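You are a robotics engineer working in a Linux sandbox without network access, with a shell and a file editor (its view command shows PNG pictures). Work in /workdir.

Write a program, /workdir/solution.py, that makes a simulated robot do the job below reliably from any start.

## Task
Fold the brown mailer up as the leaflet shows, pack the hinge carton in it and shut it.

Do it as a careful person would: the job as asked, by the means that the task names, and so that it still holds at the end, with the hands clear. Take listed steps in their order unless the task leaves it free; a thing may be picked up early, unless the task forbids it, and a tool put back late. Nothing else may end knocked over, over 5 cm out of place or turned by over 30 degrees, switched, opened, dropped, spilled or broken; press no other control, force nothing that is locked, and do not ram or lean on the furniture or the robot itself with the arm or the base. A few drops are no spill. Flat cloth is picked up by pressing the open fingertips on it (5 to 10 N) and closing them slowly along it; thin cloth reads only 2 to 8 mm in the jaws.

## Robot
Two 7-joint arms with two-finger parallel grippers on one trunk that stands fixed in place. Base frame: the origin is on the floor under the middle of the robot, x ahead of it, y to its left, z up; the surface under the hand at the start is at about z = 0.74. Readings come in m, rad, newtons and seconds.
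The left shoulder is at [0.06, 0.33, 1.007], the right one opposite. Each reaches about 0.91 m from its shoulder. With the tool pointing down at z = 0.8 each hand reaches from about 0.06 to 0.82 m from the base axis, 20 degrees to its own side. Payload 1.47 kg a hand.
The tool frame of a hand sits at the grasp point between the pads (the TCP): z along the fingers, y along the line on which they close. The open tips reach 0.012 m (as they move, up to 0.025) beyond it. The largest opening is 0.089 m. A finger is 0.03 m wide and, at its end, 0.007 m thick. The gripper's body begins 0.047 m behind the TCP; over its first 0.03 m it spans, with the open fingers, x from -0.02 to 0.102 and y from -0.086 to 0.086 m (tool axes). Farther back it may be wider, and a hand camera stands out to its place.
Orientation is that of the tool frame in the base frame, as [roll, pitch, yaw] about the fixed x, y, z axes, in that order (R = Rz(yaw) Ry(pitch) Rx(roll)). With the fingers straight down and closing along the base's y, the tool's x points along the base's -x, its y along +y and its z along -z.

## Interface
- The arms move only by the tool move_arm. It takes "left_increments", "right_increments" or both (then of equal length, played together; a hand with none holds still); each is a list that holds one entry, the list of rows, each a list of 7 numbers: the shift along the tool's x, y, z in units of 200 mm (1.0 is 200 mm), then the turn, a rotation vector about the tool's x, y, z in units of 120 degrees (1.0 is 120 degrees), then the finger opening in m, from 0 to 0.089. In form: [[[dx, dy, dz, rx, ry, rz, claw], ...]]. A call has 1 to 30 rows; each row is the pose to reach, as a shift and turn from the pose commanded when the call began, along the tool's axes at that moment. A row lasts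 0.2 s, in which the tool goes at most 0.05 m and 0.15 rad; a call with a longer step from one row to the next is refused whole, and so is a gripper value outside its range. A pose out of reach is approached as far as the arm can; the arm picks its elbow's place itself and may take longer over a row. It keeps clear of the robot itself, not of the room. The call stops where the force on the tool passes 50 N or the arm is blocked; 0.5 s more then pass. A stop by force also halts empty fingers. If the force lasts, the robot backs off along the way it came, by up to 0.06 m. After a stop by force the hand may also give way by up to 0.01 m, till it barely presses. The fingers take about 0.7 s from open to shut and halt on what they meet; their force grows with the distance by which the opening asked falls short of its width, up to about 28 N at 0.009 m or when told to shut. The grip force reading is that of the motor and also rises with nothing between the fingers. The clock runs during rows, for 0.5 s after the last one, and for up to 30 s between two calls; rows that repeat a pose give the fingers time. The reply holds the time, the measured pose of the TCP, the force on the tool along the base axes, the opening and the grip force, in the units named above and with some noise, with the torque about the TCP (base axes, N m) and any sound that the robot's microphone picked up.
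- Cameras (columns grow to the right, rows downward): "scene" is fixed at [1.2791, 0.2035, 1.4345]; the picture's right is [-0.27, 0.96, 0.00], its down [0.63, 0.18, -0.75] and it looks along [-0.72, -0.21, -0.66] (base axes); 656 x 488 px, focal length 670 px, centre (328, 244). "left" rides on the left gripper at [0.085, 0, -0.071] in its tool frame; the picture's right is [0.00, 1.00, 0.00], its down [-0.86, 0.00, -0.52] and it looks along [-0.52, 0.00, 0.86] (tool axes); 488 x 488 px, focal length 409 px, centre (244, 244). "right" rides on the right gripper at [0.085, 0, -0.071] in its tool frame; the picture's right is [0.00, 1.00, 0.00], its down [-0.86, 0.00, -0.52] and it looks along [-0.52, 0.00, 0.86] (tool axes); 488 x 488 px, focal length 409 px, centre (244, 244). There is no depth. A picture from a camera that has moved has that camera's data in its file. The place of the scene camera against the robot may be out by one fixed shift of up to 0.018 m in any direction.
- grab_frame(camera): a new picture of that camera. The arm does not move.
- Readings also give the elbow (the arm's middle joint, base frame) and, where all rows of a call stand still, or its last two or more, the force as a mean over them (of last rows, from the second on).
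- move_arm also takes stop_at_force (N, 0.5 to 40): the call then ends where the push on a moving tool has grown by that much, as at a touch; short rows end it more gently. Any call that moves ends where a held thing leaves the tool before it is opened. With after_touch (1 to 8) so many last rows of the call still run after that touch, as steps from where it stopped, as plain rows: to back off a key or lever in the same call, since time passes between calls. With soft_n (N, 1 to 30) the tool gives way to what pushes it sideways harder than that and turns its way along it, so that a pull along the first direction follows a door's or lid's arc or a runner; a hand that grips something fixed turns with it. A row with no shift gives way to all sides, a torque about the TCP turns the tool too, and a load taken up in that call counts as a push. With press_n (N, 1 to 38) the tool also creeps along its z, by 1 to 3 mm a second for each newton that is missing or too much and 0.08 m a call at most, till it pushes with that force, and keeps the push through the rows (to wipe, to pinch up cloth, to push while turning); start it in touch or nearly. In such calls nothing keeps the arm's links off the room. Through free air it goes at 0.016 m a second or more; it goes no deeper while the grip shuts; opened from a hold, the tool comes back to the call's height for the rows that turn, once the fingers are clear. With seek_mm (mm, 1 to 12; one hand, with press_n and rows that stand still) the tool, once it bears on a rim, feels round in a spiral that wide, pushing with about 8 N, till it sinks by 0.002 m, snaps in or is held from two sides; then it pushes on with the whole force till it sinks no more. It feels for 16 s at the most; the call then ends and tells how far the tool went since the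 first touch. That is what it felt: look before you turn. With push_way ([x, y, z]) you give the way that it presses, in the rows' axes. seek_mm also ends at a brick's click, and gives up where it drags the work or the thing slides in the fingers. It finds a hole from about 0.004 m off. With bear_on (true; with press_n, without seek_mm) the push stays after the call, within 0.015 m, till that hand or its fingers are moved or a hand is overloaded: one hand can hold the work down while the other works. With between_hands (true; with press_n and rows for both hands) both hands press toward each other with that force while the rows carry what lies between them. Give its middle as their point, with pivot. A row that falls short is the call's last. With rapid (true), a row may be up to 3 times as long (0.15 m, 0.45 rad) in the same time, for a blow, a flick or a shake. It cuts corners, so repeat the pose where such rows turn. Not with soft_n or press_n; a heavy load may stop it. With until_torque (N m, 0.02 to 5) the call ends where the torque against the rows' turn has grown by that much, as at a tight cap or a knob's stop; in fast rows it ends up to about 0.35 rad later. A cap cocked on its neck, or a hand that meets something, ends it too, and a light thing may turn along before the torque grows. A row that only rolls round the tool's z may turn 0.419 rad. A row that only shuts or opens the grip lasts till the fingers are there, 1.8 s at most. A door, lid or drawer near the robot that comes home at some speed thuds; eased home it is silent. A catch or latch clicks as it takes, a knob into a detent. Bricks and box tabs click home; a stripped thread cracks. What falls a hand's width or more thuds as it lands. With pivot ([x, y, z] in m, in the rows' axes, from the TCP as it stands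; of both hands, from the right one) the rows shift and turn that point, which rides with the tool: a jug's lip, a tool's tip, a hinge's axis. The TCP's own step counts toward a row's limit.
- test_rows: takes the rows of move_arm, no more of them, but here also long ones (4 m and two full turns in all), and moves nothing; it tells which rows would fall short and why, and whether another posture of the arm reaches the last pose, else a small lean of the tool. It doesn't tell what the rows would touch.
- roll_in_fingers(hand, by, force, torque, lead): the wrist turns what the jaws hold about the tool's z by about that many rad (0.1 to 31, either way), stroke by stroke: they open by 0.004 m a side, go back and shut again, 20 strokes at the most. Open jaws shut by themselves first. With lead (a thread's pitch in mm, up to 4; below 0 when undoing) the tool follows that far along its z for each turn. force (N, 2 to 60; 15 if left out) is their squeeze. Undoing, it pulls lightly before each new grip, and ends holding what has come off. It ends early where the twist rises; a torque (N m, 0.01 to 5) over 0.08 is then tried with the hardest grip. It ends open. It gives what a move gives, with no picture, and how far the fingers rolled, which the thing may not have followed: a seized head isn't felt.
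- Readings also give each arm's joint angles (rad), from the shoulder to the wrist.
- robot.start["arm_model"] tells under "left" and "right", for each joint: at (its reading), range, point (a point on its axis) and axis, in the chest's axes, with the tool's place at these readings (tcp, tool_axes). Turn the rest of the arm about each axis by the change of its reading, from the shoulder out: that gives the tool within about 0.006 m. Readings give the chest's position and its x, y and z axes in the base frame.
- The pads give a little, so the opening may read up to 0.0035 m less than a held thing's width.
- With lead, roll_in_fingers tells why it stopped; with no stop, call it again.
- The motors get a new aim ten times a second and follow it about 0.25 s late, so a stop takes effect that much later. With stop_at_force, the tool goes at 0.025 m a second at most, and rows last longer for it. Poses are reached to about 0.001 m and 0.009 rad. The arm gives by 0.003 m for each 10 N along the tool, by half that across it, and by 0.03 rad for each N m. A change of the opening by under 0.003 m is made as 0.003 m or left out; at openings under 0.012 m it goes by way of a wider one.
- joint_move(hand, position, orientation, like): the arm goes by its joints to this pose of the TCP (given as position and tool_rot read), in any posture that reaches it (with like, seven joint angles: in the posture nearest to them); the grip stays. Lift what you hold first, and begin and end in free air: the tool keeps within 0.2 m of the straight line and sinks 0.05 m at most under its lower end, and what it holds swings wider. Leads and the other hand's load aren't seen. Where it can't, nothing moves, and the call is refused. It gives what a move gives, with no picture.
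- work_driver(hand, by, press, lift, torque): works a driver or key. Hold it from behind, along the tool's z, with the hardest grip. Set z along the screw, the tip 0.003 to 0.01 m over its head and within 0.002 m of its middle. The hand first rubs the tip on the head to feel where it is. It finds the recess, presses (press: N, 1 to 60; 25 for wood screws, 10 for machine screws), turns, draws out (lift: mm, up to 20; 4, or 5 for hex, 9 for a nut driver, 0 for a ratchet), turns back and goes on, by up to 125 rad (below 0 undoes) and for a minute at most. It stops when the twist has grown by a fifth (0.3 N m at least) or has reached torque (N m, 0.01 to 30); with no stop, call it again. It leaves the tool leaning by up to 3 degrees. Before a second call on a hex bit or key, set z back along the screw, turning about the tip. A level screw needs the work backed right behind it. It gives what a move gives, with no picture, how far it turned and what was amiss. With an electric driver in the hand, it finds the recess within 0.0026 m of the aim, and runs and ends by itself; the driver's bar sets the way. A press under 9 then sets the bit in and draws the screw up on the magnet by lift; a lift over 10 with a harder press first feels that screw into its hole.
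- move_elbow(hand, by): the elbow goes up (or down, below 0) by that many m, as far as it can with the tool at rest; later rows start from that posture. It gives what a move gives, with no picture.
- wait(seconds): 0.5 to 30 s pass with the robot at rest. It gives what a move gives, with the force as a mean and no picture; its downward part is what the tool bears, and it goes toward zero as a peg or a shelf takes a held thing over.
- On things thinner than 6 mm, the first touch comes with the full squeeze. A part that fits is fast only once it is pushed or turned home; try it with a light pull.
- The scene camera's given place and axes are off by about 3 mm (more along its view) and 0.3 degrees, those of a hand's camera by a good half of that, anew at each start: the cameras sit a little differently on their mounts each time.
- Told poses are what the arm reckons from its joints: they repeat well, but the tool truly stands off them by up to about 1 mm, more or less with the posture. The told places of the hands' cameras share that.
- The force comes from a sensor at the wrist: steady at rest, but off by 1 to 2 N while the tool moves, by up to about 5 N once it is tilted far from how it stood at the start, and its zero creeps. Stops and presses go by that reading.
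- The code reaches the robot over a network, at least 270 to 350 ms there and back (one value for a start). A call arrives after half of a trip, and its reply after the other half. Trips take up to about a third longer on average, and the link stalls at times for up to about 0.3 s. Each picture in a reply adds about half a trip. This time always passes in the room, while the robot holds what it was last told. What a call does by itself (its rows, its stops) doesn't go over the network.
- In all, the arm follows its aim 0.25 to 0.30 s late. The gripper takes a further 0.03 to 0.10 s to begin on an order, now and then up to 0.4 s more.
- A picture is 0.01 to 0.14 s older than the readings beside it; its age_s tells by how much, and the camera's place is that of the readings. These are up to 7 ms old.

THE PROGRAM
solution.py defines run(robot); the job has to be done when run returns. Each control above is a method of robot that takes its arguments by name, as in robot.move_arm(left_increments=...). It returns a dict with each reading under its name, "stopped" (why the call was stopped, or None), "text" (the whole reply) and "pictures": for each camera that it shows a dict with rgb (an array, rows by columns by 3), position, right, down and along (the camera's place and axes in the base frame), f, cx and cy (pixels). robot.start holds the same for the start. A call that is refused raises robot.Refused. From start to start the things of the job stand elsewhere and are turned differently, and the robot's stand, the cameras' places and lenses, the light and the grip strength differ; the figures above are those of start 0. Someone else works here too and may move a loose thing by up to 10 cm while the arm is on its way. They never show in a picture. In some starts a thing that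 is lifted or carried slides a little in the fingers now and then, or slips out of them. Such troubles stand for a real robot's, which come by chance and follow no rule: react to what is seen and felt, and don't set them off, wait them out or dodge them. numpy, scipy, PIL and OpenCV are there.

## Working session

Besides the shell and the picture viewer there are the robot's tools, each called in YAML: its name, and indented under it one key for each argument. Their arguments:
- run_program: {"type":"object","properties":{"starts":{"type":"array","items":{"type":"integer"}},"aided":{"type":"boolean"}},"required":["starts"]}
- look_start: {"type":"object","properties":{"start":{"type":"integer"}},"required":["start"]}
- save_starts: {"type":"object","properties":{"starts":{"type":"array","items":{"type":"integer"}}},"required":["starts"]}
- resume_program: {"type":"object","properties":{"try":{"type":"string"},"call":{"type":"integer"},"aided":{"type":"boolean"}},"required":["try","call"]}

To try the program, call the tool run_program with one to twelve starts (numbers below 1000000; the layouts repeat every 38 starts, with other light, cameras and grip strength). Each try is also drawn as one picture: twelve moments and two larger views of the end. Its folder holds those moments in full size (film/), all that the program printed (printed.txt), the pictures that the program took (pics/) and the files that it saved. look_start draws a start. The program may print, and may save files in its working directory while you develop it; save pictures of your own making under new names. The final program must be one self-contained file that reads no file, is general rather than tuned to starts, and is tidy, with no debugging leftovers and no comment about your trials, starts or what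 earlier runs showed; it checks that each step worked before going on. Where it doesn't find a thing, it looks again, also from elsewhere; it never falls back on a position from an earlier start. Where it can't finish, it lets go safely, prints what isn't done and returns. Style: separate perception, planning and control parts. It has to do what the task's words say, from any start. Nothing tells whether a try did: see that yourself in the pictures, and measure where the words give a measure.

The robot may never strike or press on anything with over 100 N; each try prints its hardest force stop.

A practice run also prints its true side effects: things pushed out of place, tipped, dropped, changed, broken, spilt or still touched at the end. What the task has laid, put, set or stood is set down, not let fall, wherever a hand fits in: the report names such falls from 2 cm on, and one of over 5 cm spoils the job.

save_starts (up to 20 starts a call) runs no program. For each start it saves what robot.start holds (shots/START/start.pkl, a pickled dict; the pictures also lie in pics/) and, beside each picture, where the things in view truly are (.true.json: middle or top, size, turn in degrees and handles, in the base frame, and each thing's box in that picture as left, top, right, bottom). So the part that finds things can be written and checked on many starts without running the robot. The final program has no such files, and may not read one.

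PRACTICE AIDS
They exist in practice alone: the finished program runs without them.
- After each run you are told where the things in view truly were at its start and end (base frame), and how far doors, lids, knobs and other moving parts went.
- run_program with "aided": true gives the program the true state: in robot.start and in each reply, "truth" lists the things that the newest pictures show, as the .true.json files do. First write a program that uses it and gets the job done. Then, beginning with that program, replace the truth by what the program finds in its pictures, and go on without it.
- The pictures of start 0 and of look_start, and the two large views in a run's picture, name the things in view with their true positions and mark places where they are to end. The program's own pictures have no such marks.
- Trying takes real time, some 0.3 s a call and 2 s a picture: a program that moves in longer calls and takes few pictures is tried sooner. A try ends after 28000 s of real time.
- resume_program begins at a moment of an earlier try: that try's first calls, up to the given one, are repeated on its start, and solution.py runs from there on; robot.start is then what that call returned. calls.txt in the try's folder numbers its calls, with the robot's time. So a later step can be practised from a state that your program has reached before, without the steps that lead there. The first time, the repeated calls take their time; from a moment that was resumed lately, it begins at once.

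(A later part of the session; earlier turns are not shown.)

```bash
cd /workdir && ls && wc -l src/*.py dev/*.py
```

```text
dev
final.sh
mk.sh
old
pics
runs
shots
solution.py
src
start0
    94 src/a_geom.py
   125 src/b_model.py
   243 src/c_arm.py
   379 src/d_sight.py
   291 src/e_strokes.py
   230 src/f_planner.py
   632 src/g_job.py
    18 src/z_run.py
   110 dev/aid.py
    13 dev/c1.py
    13 dev/c2.py
    10 dev/c3.py
     9 dev/c4.py
    20 dev/c5.py
    82 dev/chk.py
    12 dev/e1.py
     8 dev/e10.py
     7 dev/e11.py
    13 dev/e12.py
    11 dev/e13.py
    14 dev/e14.py
     9 dev/e15.py
    27 dev/e16.py
     7 dev/e17.py
     8 dev/e18.py
     2 dev/e19.py
    28 dev/e2.py
    21 dev/e20.py
    29 dev/e3.py
    11 dev/e4.py
    10 dev/e5.py
    10 dev/e6.py
    19 dev/e7.py
     8 dev/e8.py
     6 dev/e9.py
     4 dev/ed.py
    66 dev/fake.py
    13 dev/lg.py
   114 dev/lib0.py
    27 dev/lk.py
    14 dev/mont.py
    14 dev/off.py
   178 dev/ops.py
     8 dev/p1.py
    41 dev/p2.py
    25 dev/p3.py
    21 dev/p4.py
    21 dev/p5.py
    17 dev/p6.py
    18 dev/p7.py
    12 dev/p8.py
    23 dev/rect.py
    18 dev/rect2.py
     9 dev/t1.py
    12 dev/t2.py
    21 dev/t3.py
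    35 dev/t4.py
    13 dev/t5.py
     9 dev/t6.py
     9 dev/v1.py
     7 dev/v2.py
  3278 total
```

```bash
cd /workdir && cat src/a_geom.py src/b_model.py src/c_arm.py
```

```text
import contextlib
import functools
import itertools
import re

import cv2
import numpy as np
from scipy.linalg import block_diag
from scipy.spatial.transform import Rotation

# ----------------------------------------------------------------------------------------------
# Geometry. Lengths are in mm and angles in degrees; a pose is a 4 x 4 matrix.
# ----------------------------------------------------------------------------------------------

X, Y, Z = np.eye(3)


class Trouble(Exception):
    """Something that keeps a step of the job from being done."""


def sin(angle):
    return np.sin(np.radians(angle))


def cos(angle):
    return np.cos(np.radians(angle))


def wrap(angle, period=360.0):
    return (angle + period / 2) % period - period / 2


def unit(vector):
    vector = np.asarray(vector, float)
    return vector / np.linalg.norm(vector)


def pose(rotation=None, position=(0, 0, 0)):
    result = np.eye(4)
    if rotation is not None:
        result[:3, :3] = rotation
    result[:3, 3] = position
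    return result


def shift(vector):
    return pose(None, vector)


def turn(axis, angle, about=(0, 0, 0)):
    """The motion that turns things by `angle` about the line along the unit `axis` through `about`."""
    x, y, z = axis
    cross = np.array([[0, -z, y], [z, 0, -x], [-y, x, 0]], float)
    rotation = np.eye(3) + sin(angle) * cross + (1 - cos(angle)) * cross @ cross
    return pose(rotation, np.asarray(about, float) - rotation @ about)


def inverse(frame):
    return pose(frame[:3, :3].T, -frame[:3, :3].T @ frame[:3, 3])


def apply(frame, points):
    return np.asarray(points, float) @ frame[:3, :3].T + frame[:3, 3]


def axes(z, x):
    """The rotation whose z axis is along `z` and whose x axis is as near to `x` as can be."""
    z = unit(z)
    x = unit(np.asarray(x, float) - z * (z @ x))
    return np.column_stack([x, np.cross(z, x), z])


def rotation_vector(rotation):
    return Rotation.from_matrix(rotation).as_rotvec()


def blend(first, second, share):
    spin = rotation_vector(first[:3, :3].T @ second[:3, :3])
    return pose(first[:3, :3] @ Rotation.from_rotvec(spin * share).as_matrix(),
                first[:3, 3] + share * (second[:3, 3] - first[:3, 3]))


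def steps(first, last, step):
    """Evenly spaced values from `first` to `last`, both included, at most `step` apart."""
    return np.linspace(first, last, max(2, int(np.ceil(abs(last - first) / step)) + 1))


def heading(vector):
    return np.degrees(np.arctan2(vector[1], vector[0]))


def bearing(angle):
    return np.array([cos(angle), sin(angle), 0.0])


# ----------------------------------------------------------------------------------------------
# The mailer. Its frame lies on the table under the middle of its floor: x runs along the floor,
# y points to the front wall and z up. The two ends are called +1 and -1 after the sign of x.
# ----------------------------------------------------------------------------------------------

TABLE = 740.0
CARD = 3.0
HALF_LENGTH, HALF_WIDTH, WALL = 88.3, 51.5, 51.0
EAR_HINGE, EAR = 84.7, 47.3
TOP_HINGE, INNER_HINGE, SIDE_END = 139.5, 146.0, 194.0
LID_HINGE, TUCK_HINGE, TUCK_END = -102.5, -202.0, -246.0
WING_HINGE, WING = 77.0, 41.0
CARTON, LEAFLET = (100.0, 50.0, 26.0), (420.0, 6.0, 312.0)


def _mirrored(half):
    return half + [(-x, y) for x, y in half[::-1]]


def _panels():
    """Name -> (parent, point on the crease, way from the crease into the panel, outline) in the flat blank."""
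    panels = {
        'floor': (None, None, None, _mirrored([(HALF_LENGTH, -HALF_WIDTH), (HALF_LENGTH, HALF_WIDTH)])),
        'front': ('floor', (0, HALF_WIDTH), Y,
                  _mirrored([(86, HALF_WIDTH), (86, 102.3), (11, 102.3), (8, 94.5), (3, 91.7)])),
        'back': ('floor', (0, -HALF_WIDTH), -Y, _mirrored([(86, LID_HINGE), (86, -HALF_WIDTH)])),
        'lid': ('back', (0, LID_HINGE), -Y, _mirrored([(WING_HINGE, TUCK_HINGE), (WING_HINGE, LID_HINGE)])),
        'tuck': ('lid', (0, TUCK_HINGE), -Y,
                 _mirrored([(54, TUCK_END), (62.5, -242.7), (68.7, -236.5), (72, -228), (72, TUCK_HINGE)])),
    }
    ear = [(EAR_HINGE, 53.1), (126.5, 53.1), (132, 58.3), (132, 84.2), (106.6, 98.9), (EAR_HINGE, 100.5)]
    wing = [(WING_HINGE, -195), (118.4, -180), (118.4, -146), (110.7, -131), (102.6, -119.4), (91.6, -109.7),
            (WING_HINGE, -104)]
    for end in (1, -1):
        def place(points, side=1):
            return [(end * x, side * y) for x, y in points]

        def strip(near, far, half_near, half_far):
            return place([(near, -half_near), (far, -half_far), (far, half_far), (near, half_near)])

        panels['front ear', end] = ('front', (end * EAR_HINGE, 0), end * X, place(ear))
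        panels['back ear', end] = ('back', (end * EAR_HINGE, 0), end * X, place(ear, -1))
        panels['wing', end] = ('lid', (end * WING_HINGE, 0), end * X, place(wing))
        panels['outer', end] = ('floor', (end * HALF_LENGTH, 0), end * X, strip(HALF_LENGTH, TOP_HINGE, 52.5, 52.5))
        panels['top', end] = (('outer', end), (end * TOP_HINGE, 0), end * X, strip(TOP_HINGE, INNER_HINGE, 48.5, 48.5))
        panels['inner', end] = (('top', end), (end * INNER_HINGE, 0), end * X, strip(INNER_HINGE, SIDE_END, 48, 45.6))
    return panels


PANELS = _panels()
CREASES = list(PANELS)[1:]


def crease(name, angle):
    """The motion of a panel against its parent when their crease is folded by `angle`."""
    _, point, way, _ = PANELS[name]
    return turn(np.cross(way, Z), angle, (*point, CARD / 2))


class Mailer:
    """Where the mailer stands and how far each of its creases is folded."""

    def __init__(self, x, y, yaw, angles=()):
        self.x, self.y, self.yaw = x, y, yaw
        self.angles = dict.fromkeys(CREASES, 0.0) | dict(angles)

    def copy(self, angles=()):
        return Mailer(self.x, self.y, self.yaw, self.angles | dict(angles))

    @property
    def frame(self):
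        return shift((self.x, self.y, TABLE)) @ turn(Z, self.yaw)

    def offset(self, other):
        """About how far the corners of the floor lie from those of another mailer."""
        return np.hypot(self.x - other.x, self.y - other.y) + 2 * abs(wrap(self.yaw - other.yaw))

    def rolled(self, end):
        """Whether the double wall at this end stands."""
        return min(self.angles['outer', end], self.angles['inner', end]) > 70

    def locked(self, name):
        """Whether a double wall keeps this crease from moving."""
        if name in ('front', 'back'):
            return self.rolled(1) or self.rolled(-1)
        return name not in ('lid', 'tuck') and name[0] != 'wing' and self.rolled(name[1])

    def held_by(self, tool):
        """The mailer with its front wall brought between the jaws of this tool."""
        across = tool[:3, 1] * np.sign(tool[:3, 1] @ self.frame[:3, 1])
        along = bearing(heading(across) - 90)
        middle = tool[:3, 3] - HALF_WIDTH * across + ((self.frame[:3, 3] - tool[:3, 3]) @ along) * along
        return Mailer(middle[0], middle[1], heading(along), self.angles | {'front': 90.0})

    def panel(self, name, angle=None):
        """Takes points of the flat blank to where they are on this panel, in the mailer's frame."""
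        if name == 'floor':
            return np.eye(4)
        return self.panel(PANELS[name][0]) @ crease(name, self.angles[name] if angle is None else angle)

    def outline(self, name, level=CARD / 2):
        flat = np.array([(x, y, level) for x, y in PANELS[name][3]])
        return apply(self.frame @ self.panel(name), flat)


class Block:
    """A box-shaped thing in the room."""

    def __init__(self, frame, size):
        self.frame, self.half = frame, np.asarray(size, float) / 2

    def distance(self, points):
        excess = abs(apply(inverse(self.frame), points)) - self.half
        return np.linalg.norm(np.maximum(excess, 0), axis=1) + np.minimum(excess.max(axis=1), 0)


def carton_at(x, y, yaw, floor=0.0):
    return Block(shift((x, y, TABLE + floor + CARTON[2] / 2)) @ turn(Z, yaw), CARTON)


def leaflet_at(x, foot, yaw=0.0):
    """The leaflet stands on its long edge, whose middle is at (x, foot), and leans back to the right."""
    return Block(shift((x, foot, TABLE)) @ turn(Z, yaw) @ turn(X, 31.8) @ shift(LEAFLET[2] / 2 * Z), LEAFLET)


# ----------------------------------------------------------------------------------------------
# The arms. A stop is a pose of the TCP with an opening of the fingers.
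# ----------------------------------------------------------------------------------------------

HANDS = ('left', 'right')
PAD = 7.0
WIDE = 88.0
# Link, centre from the shoulder and radius of balls that fill the upright left arm; the right one is its mirror image.
LINK_BALLS = np.array([
    (0, 0, 15, 0, 52), (1, 0, -65, 0, 52), (1, 0, -66, 65, 52), (1, 0, -42, 125, 52), (1, 0, -8, 185, 52),
    (2, 0, 0, 240, 52), (2, 52, -35, 293, 52), (3, 52, 60, 293, 50), (3, 32, 52, 340, 50), (3, 0, 26, 385, 48),
    (3, -25, 0, 430, 44), (3, -25, 0, 480, 42), (4, -25, 25, 530, 42), (4, -25, 58, 580, 36), (4, -25, 62, 635, 42),
    (5, -25, -10, 635, 46), (5, -101, 0, 633, 48), (5, -101, 0, 692, 46)])


def other_hand(hand):
    return HANDS[hand == 'left']


def finger_reach(opening):
    """How far the fingertips stand out beyond the TCP."""
    return np.sqrt(55.0 ** 2 - (opening / 2 - 9.0) ** 2) - 31.5


def stop(point, z, x, opening=0.0, spot=(0, 0, 0)):
    """The stop that puts `spot` (tool axes, from the middle between the fingertips) at `point`."""
    rotation = axes(z, x)
    return pose(rotation, point - rotation @ (np.asarray(spot, float) + finger_reach(opening) * Z)), opening


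def moved(motion, stops):
    return [(motion @ frame, opening) for frame, opening in stops]


def rows_through(begin, stops, stride=45.0, swing=8.0):
    """Stops close enough to be rows; a stop that repeats the last one is kept as a pause."""
    rows = []
    for end in stops:
        way = np.linalg.norm(end[0][:3, 3] - begin[0][:3, 3])
        angle = np.degrees(np.linalg.norm(rotation_vector(begin[0][:3, :3].T @ end[0][:3, :3])))
        count = max(1, int(np.ceil(max(way / stride, angle / swing) - 1e-6)))
        rows += [(blend(begin[0], end[0], k / count), begin[1] + (end[1] - begin[1]) * k / count)
                 for k in range(1, count + 1)]
        begin = end
    return rows


def gripper_balls(frame, opening):
    """Balls (x, y, z, radius) that roughly fill the gripper; the fingers come first."""
    tip, half = finger_reach(opening), opening / 2
    balls = [(0, side * (half + out), tip - back, radius)
             for out, back, radius in ((4, 10, 10), (7, 30, 13), (25, 64, 22)) for side in (1, -1)]
    balls += [(5, 25, -75, 30), (5, -25, -75, 30), (0, 0, -125, 45), (-36, 0, -99, 24),
              (55, 0, -90, 14), (93, 0, -80, 28)]
    balls = np.array(balls, float)
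    return np.column_stack([apply(frame, balls[:, :3]), balls[:, 3]])


GRIPPER = len(gripper_balls(np.eye(4), 0))


class Kinematics:
    """One arm, described as it stands when all its joints read zero: straight up."""

    def __init__(self, start, hand):
        model = start['arm_model'][hand]
        chest = pose(np.array(start['chest axes']).T, 1000 * np.array(start['chest position']))
        tool = np.array(model['tool_axes'])
        self.limits = np.array(model['range'])
        self.points = apply(chest, 1000 * np.array(model['point']))
        self.axes = np.array([unit(chest[:3, :3] @ axis) for axis in model['axis']])
        self.tool = chest @ pose(axes(tool[2], tool[0]), 1000 * np.array(model['tcp']))
        self.tool, self.points, self.axes = self.forward(-np.array(model['at']))
        self.shoulder = self.points[0]
        self.centres = self.shoulder + LINK_BALLS[:, 1:4] * (1, 1 if hand == 'left' else -1, 1)

    def motions(self, joints):
        """The motion of each link."""
        return np.array(list(itertools.accumulate(map(turn, self.axes, np.degrees(joints), self.points), np.matmul)))

    def forward(self, joints):
        """The tool's pose, and a point on each joint's axis with that axis."""
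        motions = self.motions(joints)
        return (motions[-1] @ self.tool, np.einsum('nij,nj->ni', motions[:, :3, :3], self.points) + motions[:, :3, 3],
                np.einsum('nij,nj->ni', motions[:, :3, :3], self.axes))

    def body(self, joints, opening):
        """Balls (x, y, z, radius) that roughly fill the gripper and the arm."""
        motions = self.motions(joints)
        links = motions[LINK_BALLS[:, 0]]
        centres = np.einsum('nij,nj->ni', links[:, :3, :3], self.centres) + links[:, :3, 3]
        return np.vstack([gripper_balls(motions[-1] @ self.tool, opening), np.column_stack([centres, LINK_BALLS[:, 4]])])

    def solve(self, target, joints, wish=None, rounds=40):
        """Joints near the given ones for a pose, drawn toward `wish`, and the miss in mm."""
        pull = np.array([0.15, 0, 0.5, 0, 0.15, 0, 0])
        for done in range(rounds):
            tool, points, directions = self.forward(joints)
            jacobian = np.vstack([np.cross(directions, tool[:3, 3] - points).T, 300 * directions.T])
            miss = np.concatenate([target[:3, 3] - tool[:3, 3],
                                   300 * rotation_vector(target[:3, :3] @ tool[:3, :3].T)])
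            back = jacobian.T @ np.linalg.inv(jacobian @ jacobian.T + 10 * np.eye(6))
            change = back @ miss
            if wish is not None and done < rounds - 8:
                change += (np.eye(7) - back @ jacobian) @ ((wish - joints) * pull)
            size = abs(change).max()
            if size < 1e-3:
                break
            joints = np.clip(joints + change * min(1, 0.4 / size), self.limits[:, 0] + 0.05, self.limits[:, 1] - 0.05)
        return joints, np.linalg.norm(miss)

    def postures(self, target, swivel=0.0):
        """Joints for a pose with the elbow up or swung aside, one set for each way in which the wrist can be wound."""
        toward = np.radians(heading(target[:3, 3] - 200 * target[:3, 2] - self.shoulder)) * self.axes[0, 2]
        found = []
        for roll in (0.0, -2.4, 2.4):
            for twist in (0.0, -1.2, 1.2):
                wish = np.array([toward, 0.2, swivel, 1.3, twist, 1.1, roll])
                joints, miss = self.solve(target, wish, wish * (1, 1, 1, 1, 0, 1, 1))
                if miss < 1 and all(abs(joints - other).max() > 0.3 for other in found):
                    found.append(joints)
                if miss < 1:
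                    break
        return found

    def follow(self, joints, frames):
        """The joints along poses, or None where one of them is out of reach."""
        track = []
        for frame in frames:
            joints, miss = self.solve(frame, joints)
            if miss > 1:
                return None
            track.append(joints)
        return np.array(track)

    def margin(self, track):
        """How far the joints stay from the ends of their ranges, in rad."""
        return np.minimum(track - self.limits[:, 0], self.limits[:, 1] - track).min()

    def slack(self, track):
        """How much farther the arm could stretch, in mm."""
        links = np.linalg.norm(self.points[3] - self.points[1]) + np.linalg.norm(self.points[4] - self.points[3])
        return links - max(np.linalg.norm(self.forward(joints)[1][4] - self.shoulder) for joints in track)

    def track(self, frames, swivel=0.0):
        """The joints along poses from the posture that suits them best, or None."""
        tracks = [self.follow(joints, frames) for joints in self.postures(frames[0], swivel)]
        tracks = [track for track in tracks if track is not None]
        return max(tracks, default=None,
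                   key=lambda track: min(self.margin(track), 0.5) - 0.3 * abs(track[:, 2] - swivel).max()
                   - 0.1 * abs(track[:, 4]).max())


class Arms:
    """Sends the arms along stops and keeps track of what they were last told and what they read."""

    def __init__(self, robot):
        self.robot = robot
        self.reply, self.clicked = robot.start, False
        self.kinematics = {hand: Kinematics(robot.start, hand) for hand in HANDS}
        self.told = {hand: (self.tool(hand), min(WIDE, self.opening(hand))) for hand in HANDS}

    def tool(self, hand):
        rotation = Rotation.from_euler('xyz', self.reply[hand + '_tool_rot']).as_matrix()
        return pose(rotation, 1000 * np.array(self.reply[hand + '_position']))

    def opening(self, hand):
        return 1000 * self.reply[hand + '_opening']

    def force(self, hand):
        return np.array(self.reply[hand + '_contact_force'])

    def joints(self, hand):
        return np.array(self.reply[hand + '_joint angles'])

    def body(self, hand):
        return self.kinematics[hand].body(self.joints(hand), self.opening(hand))

    def call(self, control, **arguments):
        try:
            reply = control(**arguments)
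        except self.robot.Refused as refusal:
            raise Trouble(str(refusal)) from refusal
        self.clicked |= 'click' in str(reply.get('heard'))
        return reply

    def picture(self, camera):
        return self.call(self.robot.grab_frame, camera=camera)['pictures'][camera]

    def play(self, hand, rows, **options):
        """One call of up to 30 rows; gives why it was stopped, or None."""
        def increment(frame, opening):
            step = inverse(self.told[hand][0]) @ frame
            spin = np.degrees(rotation_vector(step[:3, :3]))
            return [float(value) for value in (*step[:3, 3] / 200, *spin / 120, opening / 1000)]

        options[hand + '_increments'] = [[increment(*row) for row in rows]]
        self.reply = self.call(self.robot.move_arm, **options)
        self.told[hand] = (self.tool(hand), rows[-1][1]) if self.reply['stopped'] else rows[-1]
        return self.reply['stopped']

    def move(self, hand, stops, stride=45.0, laden=False):
        """Goes along stops. Card that hinges between the pads ends a call, but not the move; a lost load does."""
        while stops:
            rows = rows_through(self.told[hand], stops, stride)
            stopped = self.play(hand, rows[:30])
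            if stopped and (laden or 'left the tool' not in stopped):
                raise Trouble(stopped)
            row = re.search(r'row (\d+)', stopped or '')
            stops = rows[int(row[1]) if row else 30:]
            if stopped and not stops:
                self.play(hand, rows_through(self.told[hand], rows[-1:]))

    def jump(self, hand, joints, splits=2):
        """Goes by the joints to the pose that these give; where the robot finds no way, in shorter legs."""
        frame = self.kinematics[hand].forward(joints)[0]
        try:
            self.reply = self.call(self.robot.joint_move, hand=hand, position=(frame[:3, 3] / 1000).tolist(),
                                   orientation=Rotation.from_matrix(frame[:3, :3]).as_euler('xyz').tolist(),
                                   like=joints.tolist())
        except Trouble:
            if not splits:
                raise
            for leg in ((self.joints(hand) + joints) / 2, joints):
                self.jump(hand, leg, splits - 1)
        self.told[hand] = (self.tool(hand) if self.reply['stopped'] else frame, self.told[hand][1])
        if self.reply['stopped']:
            raise Trouble(self.reply['stopped'])

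    def bear(self, hand, force):
        """Leans with this force on what lies just under the fingers, without dragging it sideways."""
        free = self.force(hand)
        inward = self.kinematics[hand].shoulder - self.told[hand][0][:3, 3]
        step = (0.35 * unit(inward * (1, 1, 0)) - Z) * force / 2.2
        for _ in range(5):
            self.move(hand, moved(shift(step), [self.told[hand]]), stride=5)
            excess = self.force(hand) - free - force * Z
            if np.linalg.norm(excess) < 0.17 * force:
                return
            step = np.clip(excess / 2.2, -8, 8)
        raise Trouble('the fingers find nothing firm to lean on')
```

```bash
cd /workdir && cat src/d_sight.py
```

```text
# ----------------------------------------------------------------------------------------------
# Perception, first part: fitting figures of flat faces to the edges in pictures.
# The state of a figure is its x, y and yaw on the table, followed by the angles of its creases.
# ----------------------------------------------------------------------------------------------

def ramp(value, low, high):
    return np.clip((np.nan_to_num(value) - low) / (high - low), 0, 1)


class View:
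    """A picture with the place of its camera. What the arms hide is NaN."""

    def __init__(self, name, picture, arms):
        self.name, self.focal = name, picture['f']
        self.centre = np.array([picture['cx'], picture['cy']]) - 0.5
        self.told = pose(axes(picture['along'], picture['right']), 1000 * np.array(picture['position']))
        self.colour = cv2.GaussianBlur(np.asarray(picture['rgb'], np.float32), (0, 0), 0.8)
        red, green, blue = np.log(self.colour + 10).transpose(2, 0, 1)
        hidden = np.where(self.hidden(arms), np.float32('nan'), np.float32(0))
        self.tints = {'brown': red - blue + hidden,
                      'green': np.clip(2.2 * np.minimum(green - red, 0.08 + 3 * (green - blue)), -0.1, 0.7) + hidden}

    def hidden(self, arms):
        def behind(balls, margin):
            mask = np.zeros(rows.shape, bool)
            for centre, radius in zip(apply(inverse(self.told), balls[:, :3]), balls[:, 3] + margin):
                if centre @ centre > radius ** 2:
                    mask |= rays @ centre.astype(np.float32) > np.sqrt(centre @ centre - radius ** 2)
            return mask

        rows, columns = np.indices(self.colour.shape[:2], np.float32)
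        rays = np.dstack([columns - self.centre[0], rows - self.centre[1], np.full_like(rows, self.focal)])
        rays /= np.linalg.norm(rays, axis=2, keepdims=True)
        hidden = behind(np.vstack([arms.body(hand)[GRIPPER if hand == self.name else 0:] for hand in HANDS]), 8)
        if self.name in HANDS:
            high, low = self.colour.max(axis=2), self.colour.min(axis=2)
            fingers = behind(arms.body(self.name)[:6], 12) & (high < np.minimum(75, 1.3 * low + 8))
            hidden |= cv2.dilate(fingers.astype(np.uint8), np.ones((9, 9))) > 0
        return hidden

    def frame(self, errors):
        """The camera's pose, with the shift and the turn by which it is off on its mount."""
        error = errors[self.name]
        return self.told @ pose(Rotation.from_rotvec(error[3:], degrees=True).as_matrix(), error[:3])

    def sample(self, image, points):
        """What an image of this view holds at a table of points in the camera's frame."""
        pixels = (self.centre + self.focal * points[..., :2] / np.maximum(points[..., 2:], 1e-3)).astype(np.float32)
        return cv2.remap(image, np.clip(pixels, -9, 9999), None, cv2.INTER_LINEAR, borderValue=[np.nan] * 4)


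class Figure:
    """Flat faces of one tint, and screens that may hide them. `frames` gives the poses of both for a state."""

    SPACING = 5.0

    def __init__(self, tint, outlines, frames, thickness=0.0, screens=()):
        self.tint, self.frames, self.thickness, self.count = tint, frames, thickness, len(outlines)
        hulls = [cv2.convexHull(np.float32(outline))[:, 0] for outline in (*outlines, *screens)]
        self.hulls = np.array([np.pad(hull, ((0, 12 - len(hull)), (0, 0)), 'edge') for hull in hulls])
        rim = []
        for face, outline in enumerate(np.array(outline, float) for outline in outlines):
            sense = np.sign(cv2.contourArea(np.float32(outline), True))
            for first, last in zip(outline, np.roll(outline, -1, axis=0)):
                along, count = unit(last - first), round(np.linalg.norm(last - first) / self.SPACING)
                rim += [(face, *(first + (k + 0.5) / count * (last - first)), sense * along[1], -sense * along[0])
                        for k in range(count)]
        rim = np.array(rim)
        self.face, self.spots, self.outward = rim[:, 0].astype(int), rim[:, 1:3], rim[:, 3:]

    def points(self, frames, inset=0.0):
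        """Points along the rims of the faces."""
        spots = self.spots - inset * self.outward
        return np.einsum('nij,nj->ni', frames[self.face, :3, :2], spots) + frames[self.face, :3, 3]

    def hits(self, frames, points):
        """The nearest face on the ray through each point (camera's frame), or -1, and how far behind it that lies."""
        corners = np.einsum('fij,fkj->fki', frames[:, :3, :2], self.hulls) + frames[:, None, :3, 3]
        height = np.einsum('fi,fi->f', frames[:, :3, 2], frames[:, :3, 3])
        sides = np.cross(corners, np.roll(corners, -1, axis=1)) * np.sign(height)[:, None, None]
        inside = (sides @ points.T >= 0).all(axis=1)
        share = np.where(inside, height[:, None] / (frames[:, :3, 2] @ points.T + 1e-9), np.inf)
        return (np.where(inside.any(axis=0), share.argmin(axis=0), -1),
                (share.min(axis=0) - 1) * np.linalg.norm(points, axis=1))


class Edges:
    """The points of a figure's rims that a camera should see as edges, and what its picture shows across them."""

    def __init__(self, figure, state, view, errors, reach):
        self.view, self.camera = view, inverse(view.frame(errors))
        frames = self.camera @ figure.frames(state)
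        points, normals = figure.points(frames), frames[figure.face, :3, 2]
        outward = np.einsum('nij,nj->ni', frames[figure.face, :3, :2], figure.outward)
        across = np.cross(points, np.cross(normals, outward))
        across *= (np.sign((across * outward).sum(axis=1)) / np.linalg.norm(across, axis=1))[:, None]
        index = np.flatnonzero((points[:, 2] > 60) & (abs(points[:, :2]) < points[:, 2:] * view.centre / view.focal).all(axis=1))
        inner = figure.hits(frames, points[index] - 2.5 * across[index])[0]
        outer, behind = figure.hits(frames, points[index] + 3.5 * across[index])
        flush = ((abs((frames[outer, :3, 2] * normals[index]).sum(axis=1)) > 0.9)
                 & (abs(((frames[outer, :3, 3] - points[index]) * frames[outer, :3, 2]).sum(axis=1)) < 4))
        bare = (outer < 0) | (outer >= figure.count)
        seen = (inner == figure.face[index]) & np.where(flush, bare, behind > -1)
        self.index, self.bare = index[seen], bare[seen]
        self.across = across[self.index]
        bulge = abs((self.across * normals[self.index]).sum(axis=1)) * figure.thickness / 2
        self.points = points[self.index] + bulge[:, None] * self.across
        self.pitch = np.maximum(0.5, 0.6 * self.points[:, 2] / view.focal)
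        self.offset = self.support = self.contrast = np.zeros(len(self.index))
        self.known = np.zeros(len(self.index), bool)
        if len(self.index):
            self.measure(figure.tint, reach)

    def measure(self, tint, reach):
        """Finds the likeliest edge within reach of each point: a step in colour with the tint on its inner side."""
        taps = int(reach / self.pitch.min()) + 9
        offsets = self.pitch[:, None] * np.arange(-taps, taps + 1)
        line = self.points[:, None] + offsets[..., None] * self.across[:, None]
        colour, tints = self.view.sample(self.view.colour, line), self.view.sample(self.view.tints[tint], line)

        def at(values, tap):
            return values[:, 8 + tap:values.shape[1] - 8 + tap]

        inner = np.max([at(tints, tap) for tap in (-3, -5, -8)], axis=0)
        outer = np.maximum(at(tints, 3), at(tints, 5))
        slope = np.nan_to_num(np.linalg.norm(np.gradient(colour, axis=1), axis=2))
        steps_ = np.array([at(slope, tap) for tap in (-1, 0, 1)])
        sharp = steps_[1] - (at(slope, -5) + at(slope, 5)) / 2
        shade = sharp / (at(colour, 0).mean(axis=2) + 10)
        tinted = ramp(inner, 0.15, 0.3)
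        contrast = tinted * ramp(inner - outer, 0.06, 0.2) * ramp(sharp, 1.5, 5)
        near = ramp(reach + self.pitch[:, None] - abs(at(offsets, 0)), 0, 1)
        merit = contrast * np.sqrt(steps_[1]) * near * (1 - 0.4 * abs(at(offsets, 0)) / reach) * (steps_[1] >= steps_.max(axis=0))
        found = np.arange(len(merit)), merit.argmax(axis=1)
        before, peak, after = (one[found] for one in steps_)
        self.offset = at(offsets, 0)[found] + self.pitch * np.clip((after - before) / (4 * peak - 2 * before - 2 * after + 1e-3), -0.5, 0.5)
        self.contrast = np.where(merit[found] > 0, contrast[found], 0)
        self.support = (near * np.maximum(contrast, tinted * ramp(shade, 0.01, 0.04))).max(axis=1)
        self.known = np.isfinite((inner + outer)[:, taps - 8])


def fit(figure, state, spread, views, errors, doubts, reaches):
    """Draws a figure's outline onto that in the views.

    `spread` is how far its state may be off, and `doubts` are the covariances of the cameras' errors.
    Gives the state, the errors and the covariance of all these.
    """
    names, size = list(errors), len(state)
    prior = np.concatenate([state, *errors.values()])
    stiffness = np.linalg.inv(block_diag(np.diag(np.square(spread)), *doubts.values()))
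    values = prior.copy()

    def unpacked():
        return values[:size], dict(zip(names, values[size:].reshape(-1, 6)))

    for reach in reaches:
        state, errors = unpacked()
        points = figure.points(figure.frames(state))
        motions = np.array([figure.points(figure.frames(state + 0.1 * one)) - points for one in np.eye(size)]) / 0.1
        rows, offsets, weights = [], [], []
        for view in views:
            edges = Edges(figure, state, view, errors, reach)
            row, first = np.zeros((len(edges.index), len(values))), size + 6 * names.index(view.name)
            row[:, :size] = np.einsum('sni,ni->ns', motions[:, edges.index], edges.across @ edges.camera[:3, :3])
            row[:, first:first + 6] = -np.hstack([edges.across, np.radians(np.cross(edges.points, edges.across))])
            rows.append(row)
            offsets.append(edges.offset)
            weights.append(0.25 * edges.contrast * edges.bare / (0.1 + edges.pitch) ** 2)
        rows, offsets, weights = map(np.concatenate, (rows, offsets, weights))
        change = np.zeros(len(values))
        for scale in np.maximum(0.8, reach * np.array([0.5, 0.35, 0.25, 0.2])):
            trusted = rows.T * weights / (1 + ((offsets - rows @ change) / scale) ** 2) ** 2
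            covariance = np.linalg.inv(trusted @ rows + stiffness)
            change = covariance @ (trusted @ offsets + stiffness @ (prior - values))
        values += change
    return *unpacked(), covariance


def agreement(figure, state, views, errors):
    """The length of the figure's outline that the views show where it should be, and its share of that in sight."""
    found = np.concatenate([edges.contrast[edges.bare & edges.known]
                            for edges in (Edges(figure, state, view, errors, 2.0) for view in views)])
    return found.sum() * Figure.SPACING, found.sum() / (len(found) + 1)


def search(figure, state, views, errors, span, turns, count=4):
    """The likeliest states within `span` and `turns` of this one, by where the tint stands out from its surroundings."""
    cell, layer = 4.0, 12.0
    local = figure.points(figure.frames(np.array([0, 0, 0, *state[3:]])), 5.0)[::3]
    levels = np.round((local[:, 2] - TABLE) / layer).astype(int)
    half = np.ceil(np.array(span) / cell).astype(int)
    margin = int(np.linalg.norm(local[:, :2], axis=1).max() / cell) + 2
    xs, ys = (state[k] + cell * np.arange(-half[k] - margin, half[k] + margin + 1) for k in (0, 1))
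    layers = dict.fromkeys(levels, 0)
    for view, level in itertools.product(views, layers):
        grid = np.dstack(np.broadcast_arrays(xs[:, None], ys, local[levels == level, 2].mean()))
        tint = view.sample(view.tints[figure.tint], apply(inverse(view.frame(errors)), grid))
        known, tint = np.isfinite(tint).astype(np.float32), ramp(tint, 0.1, 0.55).astype(np.float32)
        fine, broad = (cv2.GaussianBlur(tint, (0, 0), size) / (cv2.GaussianBlur(known, (0, 0), size) + 1e-3) for size in (0.8, 4))
        layers[level] = layers[level] + known * (fine - broad)
    yaws = state[2] + steps(-turns, turns, 3)
    scores = np.zeros((len(yaws), *(2 * half + 1)))
    for score, yaw in zip(scores, yaws):
        for level, (i, j) in zip(levels, np.round(apply(turn(Z, yaw), local)[:, :2] / cell).astype(int) + margin):
            score += layers[level][i:i + score.shape[0], j:j + score.shape[1]]
    for _ in range(count):
        k, i, j = np.unravel_index(scores.argmax(), scores.shape)
        yield np.array([xs[i + margin], ys[j + margin], yaws[k], *state[3:]])
        scores[abs(wrap(yaws - yaws[k])) < 14, max(0, i - 5):i + 6, max(0, j - 5):j + 6] = -np.inf


# ----------------------------------------------------------------------------------------------
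# Perception, second part: the mailer, the leaflet and the carton.
# ----------------------------------------------------------------------------------------------

CAMERAS = ('scene', *HANDS)
OUTLINES = [outline for *_, outline in PANELS.values()]
FLAT = [0.01] * len(CREASES)
# How far each camera may be off on its mount (shift in mm, turn in degrees), and how far from one picture to the next.
AS_TOLD = {name: np.diag(np.repeat((9.0, 0.3) if name == 'scene' else (2.2, 0.17), 3) ** 2) for name in CAMERAS}
UNSTEADY = np.diag(np.repeat((0.6, 0.05), 3) ** 2)


def rectangle(left, right, low, high):
    return [(left, low), (right, low), (right, high), (left, high)]


def mailer_state(mailer):
    return np.array([mailer.x, mailer.y, mailer.yaw, *(mailer.angles[name] for name in CREASES)], float)


def state_mailer(state):
    return Mailer(state[0], state[1], wrap(state[2]), dict(zip(CREASES, state[3:])))


def mailer_faces(mailer):
    """The pose of each panel's middle plane."""
    frames = {'floor': mailer.frame}
    for name in CREASES:
        frames[name] = frames[PANELS[name][0]] @ crease(name, mailer.angles[name])
    return np.array(list(frames.values())) @ shift(CARD / 2 * Z)


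def leaflet_face(state):
    return leaflet_at(*state).frame @ pose(axes(Y, -X), -LEAFLET[2] / 2 * Z)


def mailer_figure(leaflet):
    """The mailer, which a leaflet in this state may hide."""
    if leaflet is None:
        return Figure('brown', OUTLINES, lambda state: mailer_faces(state_mailer(state)), CARD)
    sheet = leaflet_face(leaflet)
    return Figure('brown', OUTLINES, lambda state: np.array([*mailer_faces(state_mailer(state)), sheet]), CARD,
                  [rectangle(-LEAFLET[0] / 2, LEAFLET[0] / 2, 0, LEAFLET[2])])


def leaflet_figure():
    """The three brown drawings in the leaflet's bottom row."""
    box = np.array([(-194, 67.5), (-156.5, 91.5), (-83, 64.5), (-83.7, 42), (-116, 16.5), (-191, 45.7)])
    return Figure('brown', [box, box + (136.5, 0), rectangle(75, 193, 16.5, 85.5)],
                  lambda state: np.array([leaflet_face(state)] * 3))


def carton_figure(mailer, packed):
    """The green faces of the carton, which its white label and the mailer may hide. In the mailer its sides are black."""
    long, wide, high = np.array(CARTON) / 2
    sides = [] if packed else [(X, wide), (-X, wide), (Y, long), (-Y, long)]
    top, panels = shift(high * Z), mailer_faces(mailer)
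    faces = np.array([top, *(pose(axes(way, np.cross(Z, way)), way * (long, wide, 0)) for way, _ in sides), top])
    outlines = [rectangle(-long, long, -6, wide), *(rectangle(-half, half, -high, high) for _, half in sides)]
    return Figure('green', outlines, lambda state: np.array([*carton_at(*state, CARD * packed).frame @ faces, *panels]), 0.0,
                  [rectangle(-long, long, -wide, -6), *OUTLINES])


class Eyes:
    """Finds the things in the pictures of the three cameras."""

    def __init__(self, arms):
        self.arms = arms
        self.errors, self.doubts = {name: np.zeros(6) for name in CAMERAS}, AS_TOLD
        self.leaflet_state = None

    def views(self, names=CAMERAS):
        return [View(name, self.arms.picture(name), self.arms) for name in names]

    def refined(self, figure, state, views, reaches, angles=()):
        """The state that fits, the length and the share of its outline that are seen, and the doubt of its place."""
        if self.doubts is AS_TOLD:
            reaches = (18, *reaches)
        state, errors, covariance = fit(figure, state, [15, 15, 8, *angles], views, self.errors, self.doubts, reaches)
        return state, *agreement(figure, state, views, errors), np.sqrt(np.diag(covariance)[:3] @ (1, 1, 4))

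    def found(self, figure, guesses, views, length, angles=()):
        """The best of the states that fit from these guesses, if so much of its outline is seen; else None."""
        fits = [self.refined(figure, guess, views, (10, 6, 4, 3, 2), angles) for guess in guesses]
        fits = [(seen * share, state) for state, seen, share, _ in fits if seen > length and share > 0.5]
        return max(fits, key=lambda pair: pair[0], default=(0, None))[1]

    def leaflet(self, views):
        """The leaflet, which stands to the right and faces left; or None."""
        figure = leaflet_figure()
        state = self.found(figure, search(figure, np.array([600, -150, 0]), views, self.errors, (240, 300), 30), views, 550)
        if state is not None:
            self.leaflet_state = state
        return None if self.leaflet_state is None else leaflet_at(*self.leaflet_state)

    def blank(self, views, near=None):
        """The flat blank, which is sought near a place first and then all over the table; or None."""
        figure = mailer_figure(self.leaflet_state)
        state = self.found(figure, [mailer_state(near)] if near else [], views, 500, FLAT)
        if state is None:
            guesses = search(figure, mailer_state(Mailer(560, 80, 0)), views, self.errors, (260, 340), 180)
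            state = self.found(figure, guesses, views, 500, FLAT)
        return None if state is None else state_mailer(state)

    def calibrate(self, blank, views):
        """Measures how the cameras sit from views of the flat blank from several sides, and gives its place."""
        state, self.errors, covariance = fit(mailer_figure(self.leaflet_state), mailer_state(blank), [15, 15, 8, *FLAT],
                                             views, self.errors, self.doubts, (24, 18, 12, 8, 5, 3, 2, 2))
        blocks = (slice(first, first + 6) for first in range(len(state), len(covariance), 6))
        self.doubts = {name: covariance[block, block] + UNSTEADY for name, block in zip(CAMERAS, blocks)}
        return state_mailer(state)

    def backing(self, figure, state, views):
        """For each panel, the length of its edges that the views show, and of those that they should show."""
        shown, due = np.zeros((2, figure.count))
        for edges in (Edges(figure, state, view, self.errors, 2.0) for view in views):
            weight = Figure.SPACING * edges.known * np.where(edges.bare, 1, 0.7)
            shown += np.bincount(figure.face[edges.index], weight * edges.support, figure.count)
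            due += np.bincount(figure.face[edges.index], weight, figure.count)
        return shown, due

    def scanned(self, figure, state, views, panel):
        """The state with one crease at the angle that the views speak for, if they do so clearly."""
        def merit(angle):
            shown, due = self.backing(figure, np.where(place, angle, state), views)
            return (shown - 0.7 * due).sum()

        place = np.arange(len(state)) == panel + 2
        angle = max(steps(-6, 126, 3), key=merit)
        return np.where(place, angle, state) if merit(angle) > merit(state[panel + 2]) + 30 else state

    def settled(self, figure, state, views, changed):
        """Fits the mailer, with a fresh look at each crease that was worked on or whose panel is not where it should be."""
        def spread(worked, others):
            return [worked if name in changed else 0.5 if state_mailer(state).locked(name) else others for name in CREASES]

        state = self.refined(figure, state, views, (12, 8, 5, 3), spread(6.0, 2.0))[0]
        for panel, name in enumerate(CREASES, 1):
            shown, due = self.backing(figure, state, views)
            if name in changed or (shown[panel] < 0.5 * due[panel] - 10 and not state_mailer(state).locked(name)):
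                state = self.scanned(figure, state, views, panel)
        return self.refined(figure, state, views, (5, 3, 2), spread(1.5, 1.5))

    def mailer(self, views, expected, changed, held):
        """The mailer, which is sought where it is expected first and then, unless it is held, all around; or None."""
        def guesses():
            yield mailer_state(expected)
            if not held:
                yield from search(figure, mailer_state(expected), views, self.errors, (140, 140), 60, 3)

        figure = mailer_figure(self.leaflet_state)
        for guess in guesses():
            state, seen, share, doubt = self.settled(figure, guess, views, changed)
            if seen > 300 and share > 0.6 and doubt < 2.0:
                return state_mailer(state)
        return None

    def carton(self, views, mailer):
        """The carton, on the table or in the mailer; or None."""
        for packed, middle, span, length in ((True, (mailer.x, mailer.y), (36, 36), 120), (False, (680, 40), (330, 420), 200)):
            figure = carton_figure(mailer, packed)
            places = search(figure, np.array([*middle, 0]), views, self.errors, span, 180, 3)
            state = self.found(figure, [place + (0, 0, flip) for place in places for flip in (0, 180)], views, length)
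            if state is not None:
                return carton_at(*state, CARD * packed)
        return None
```

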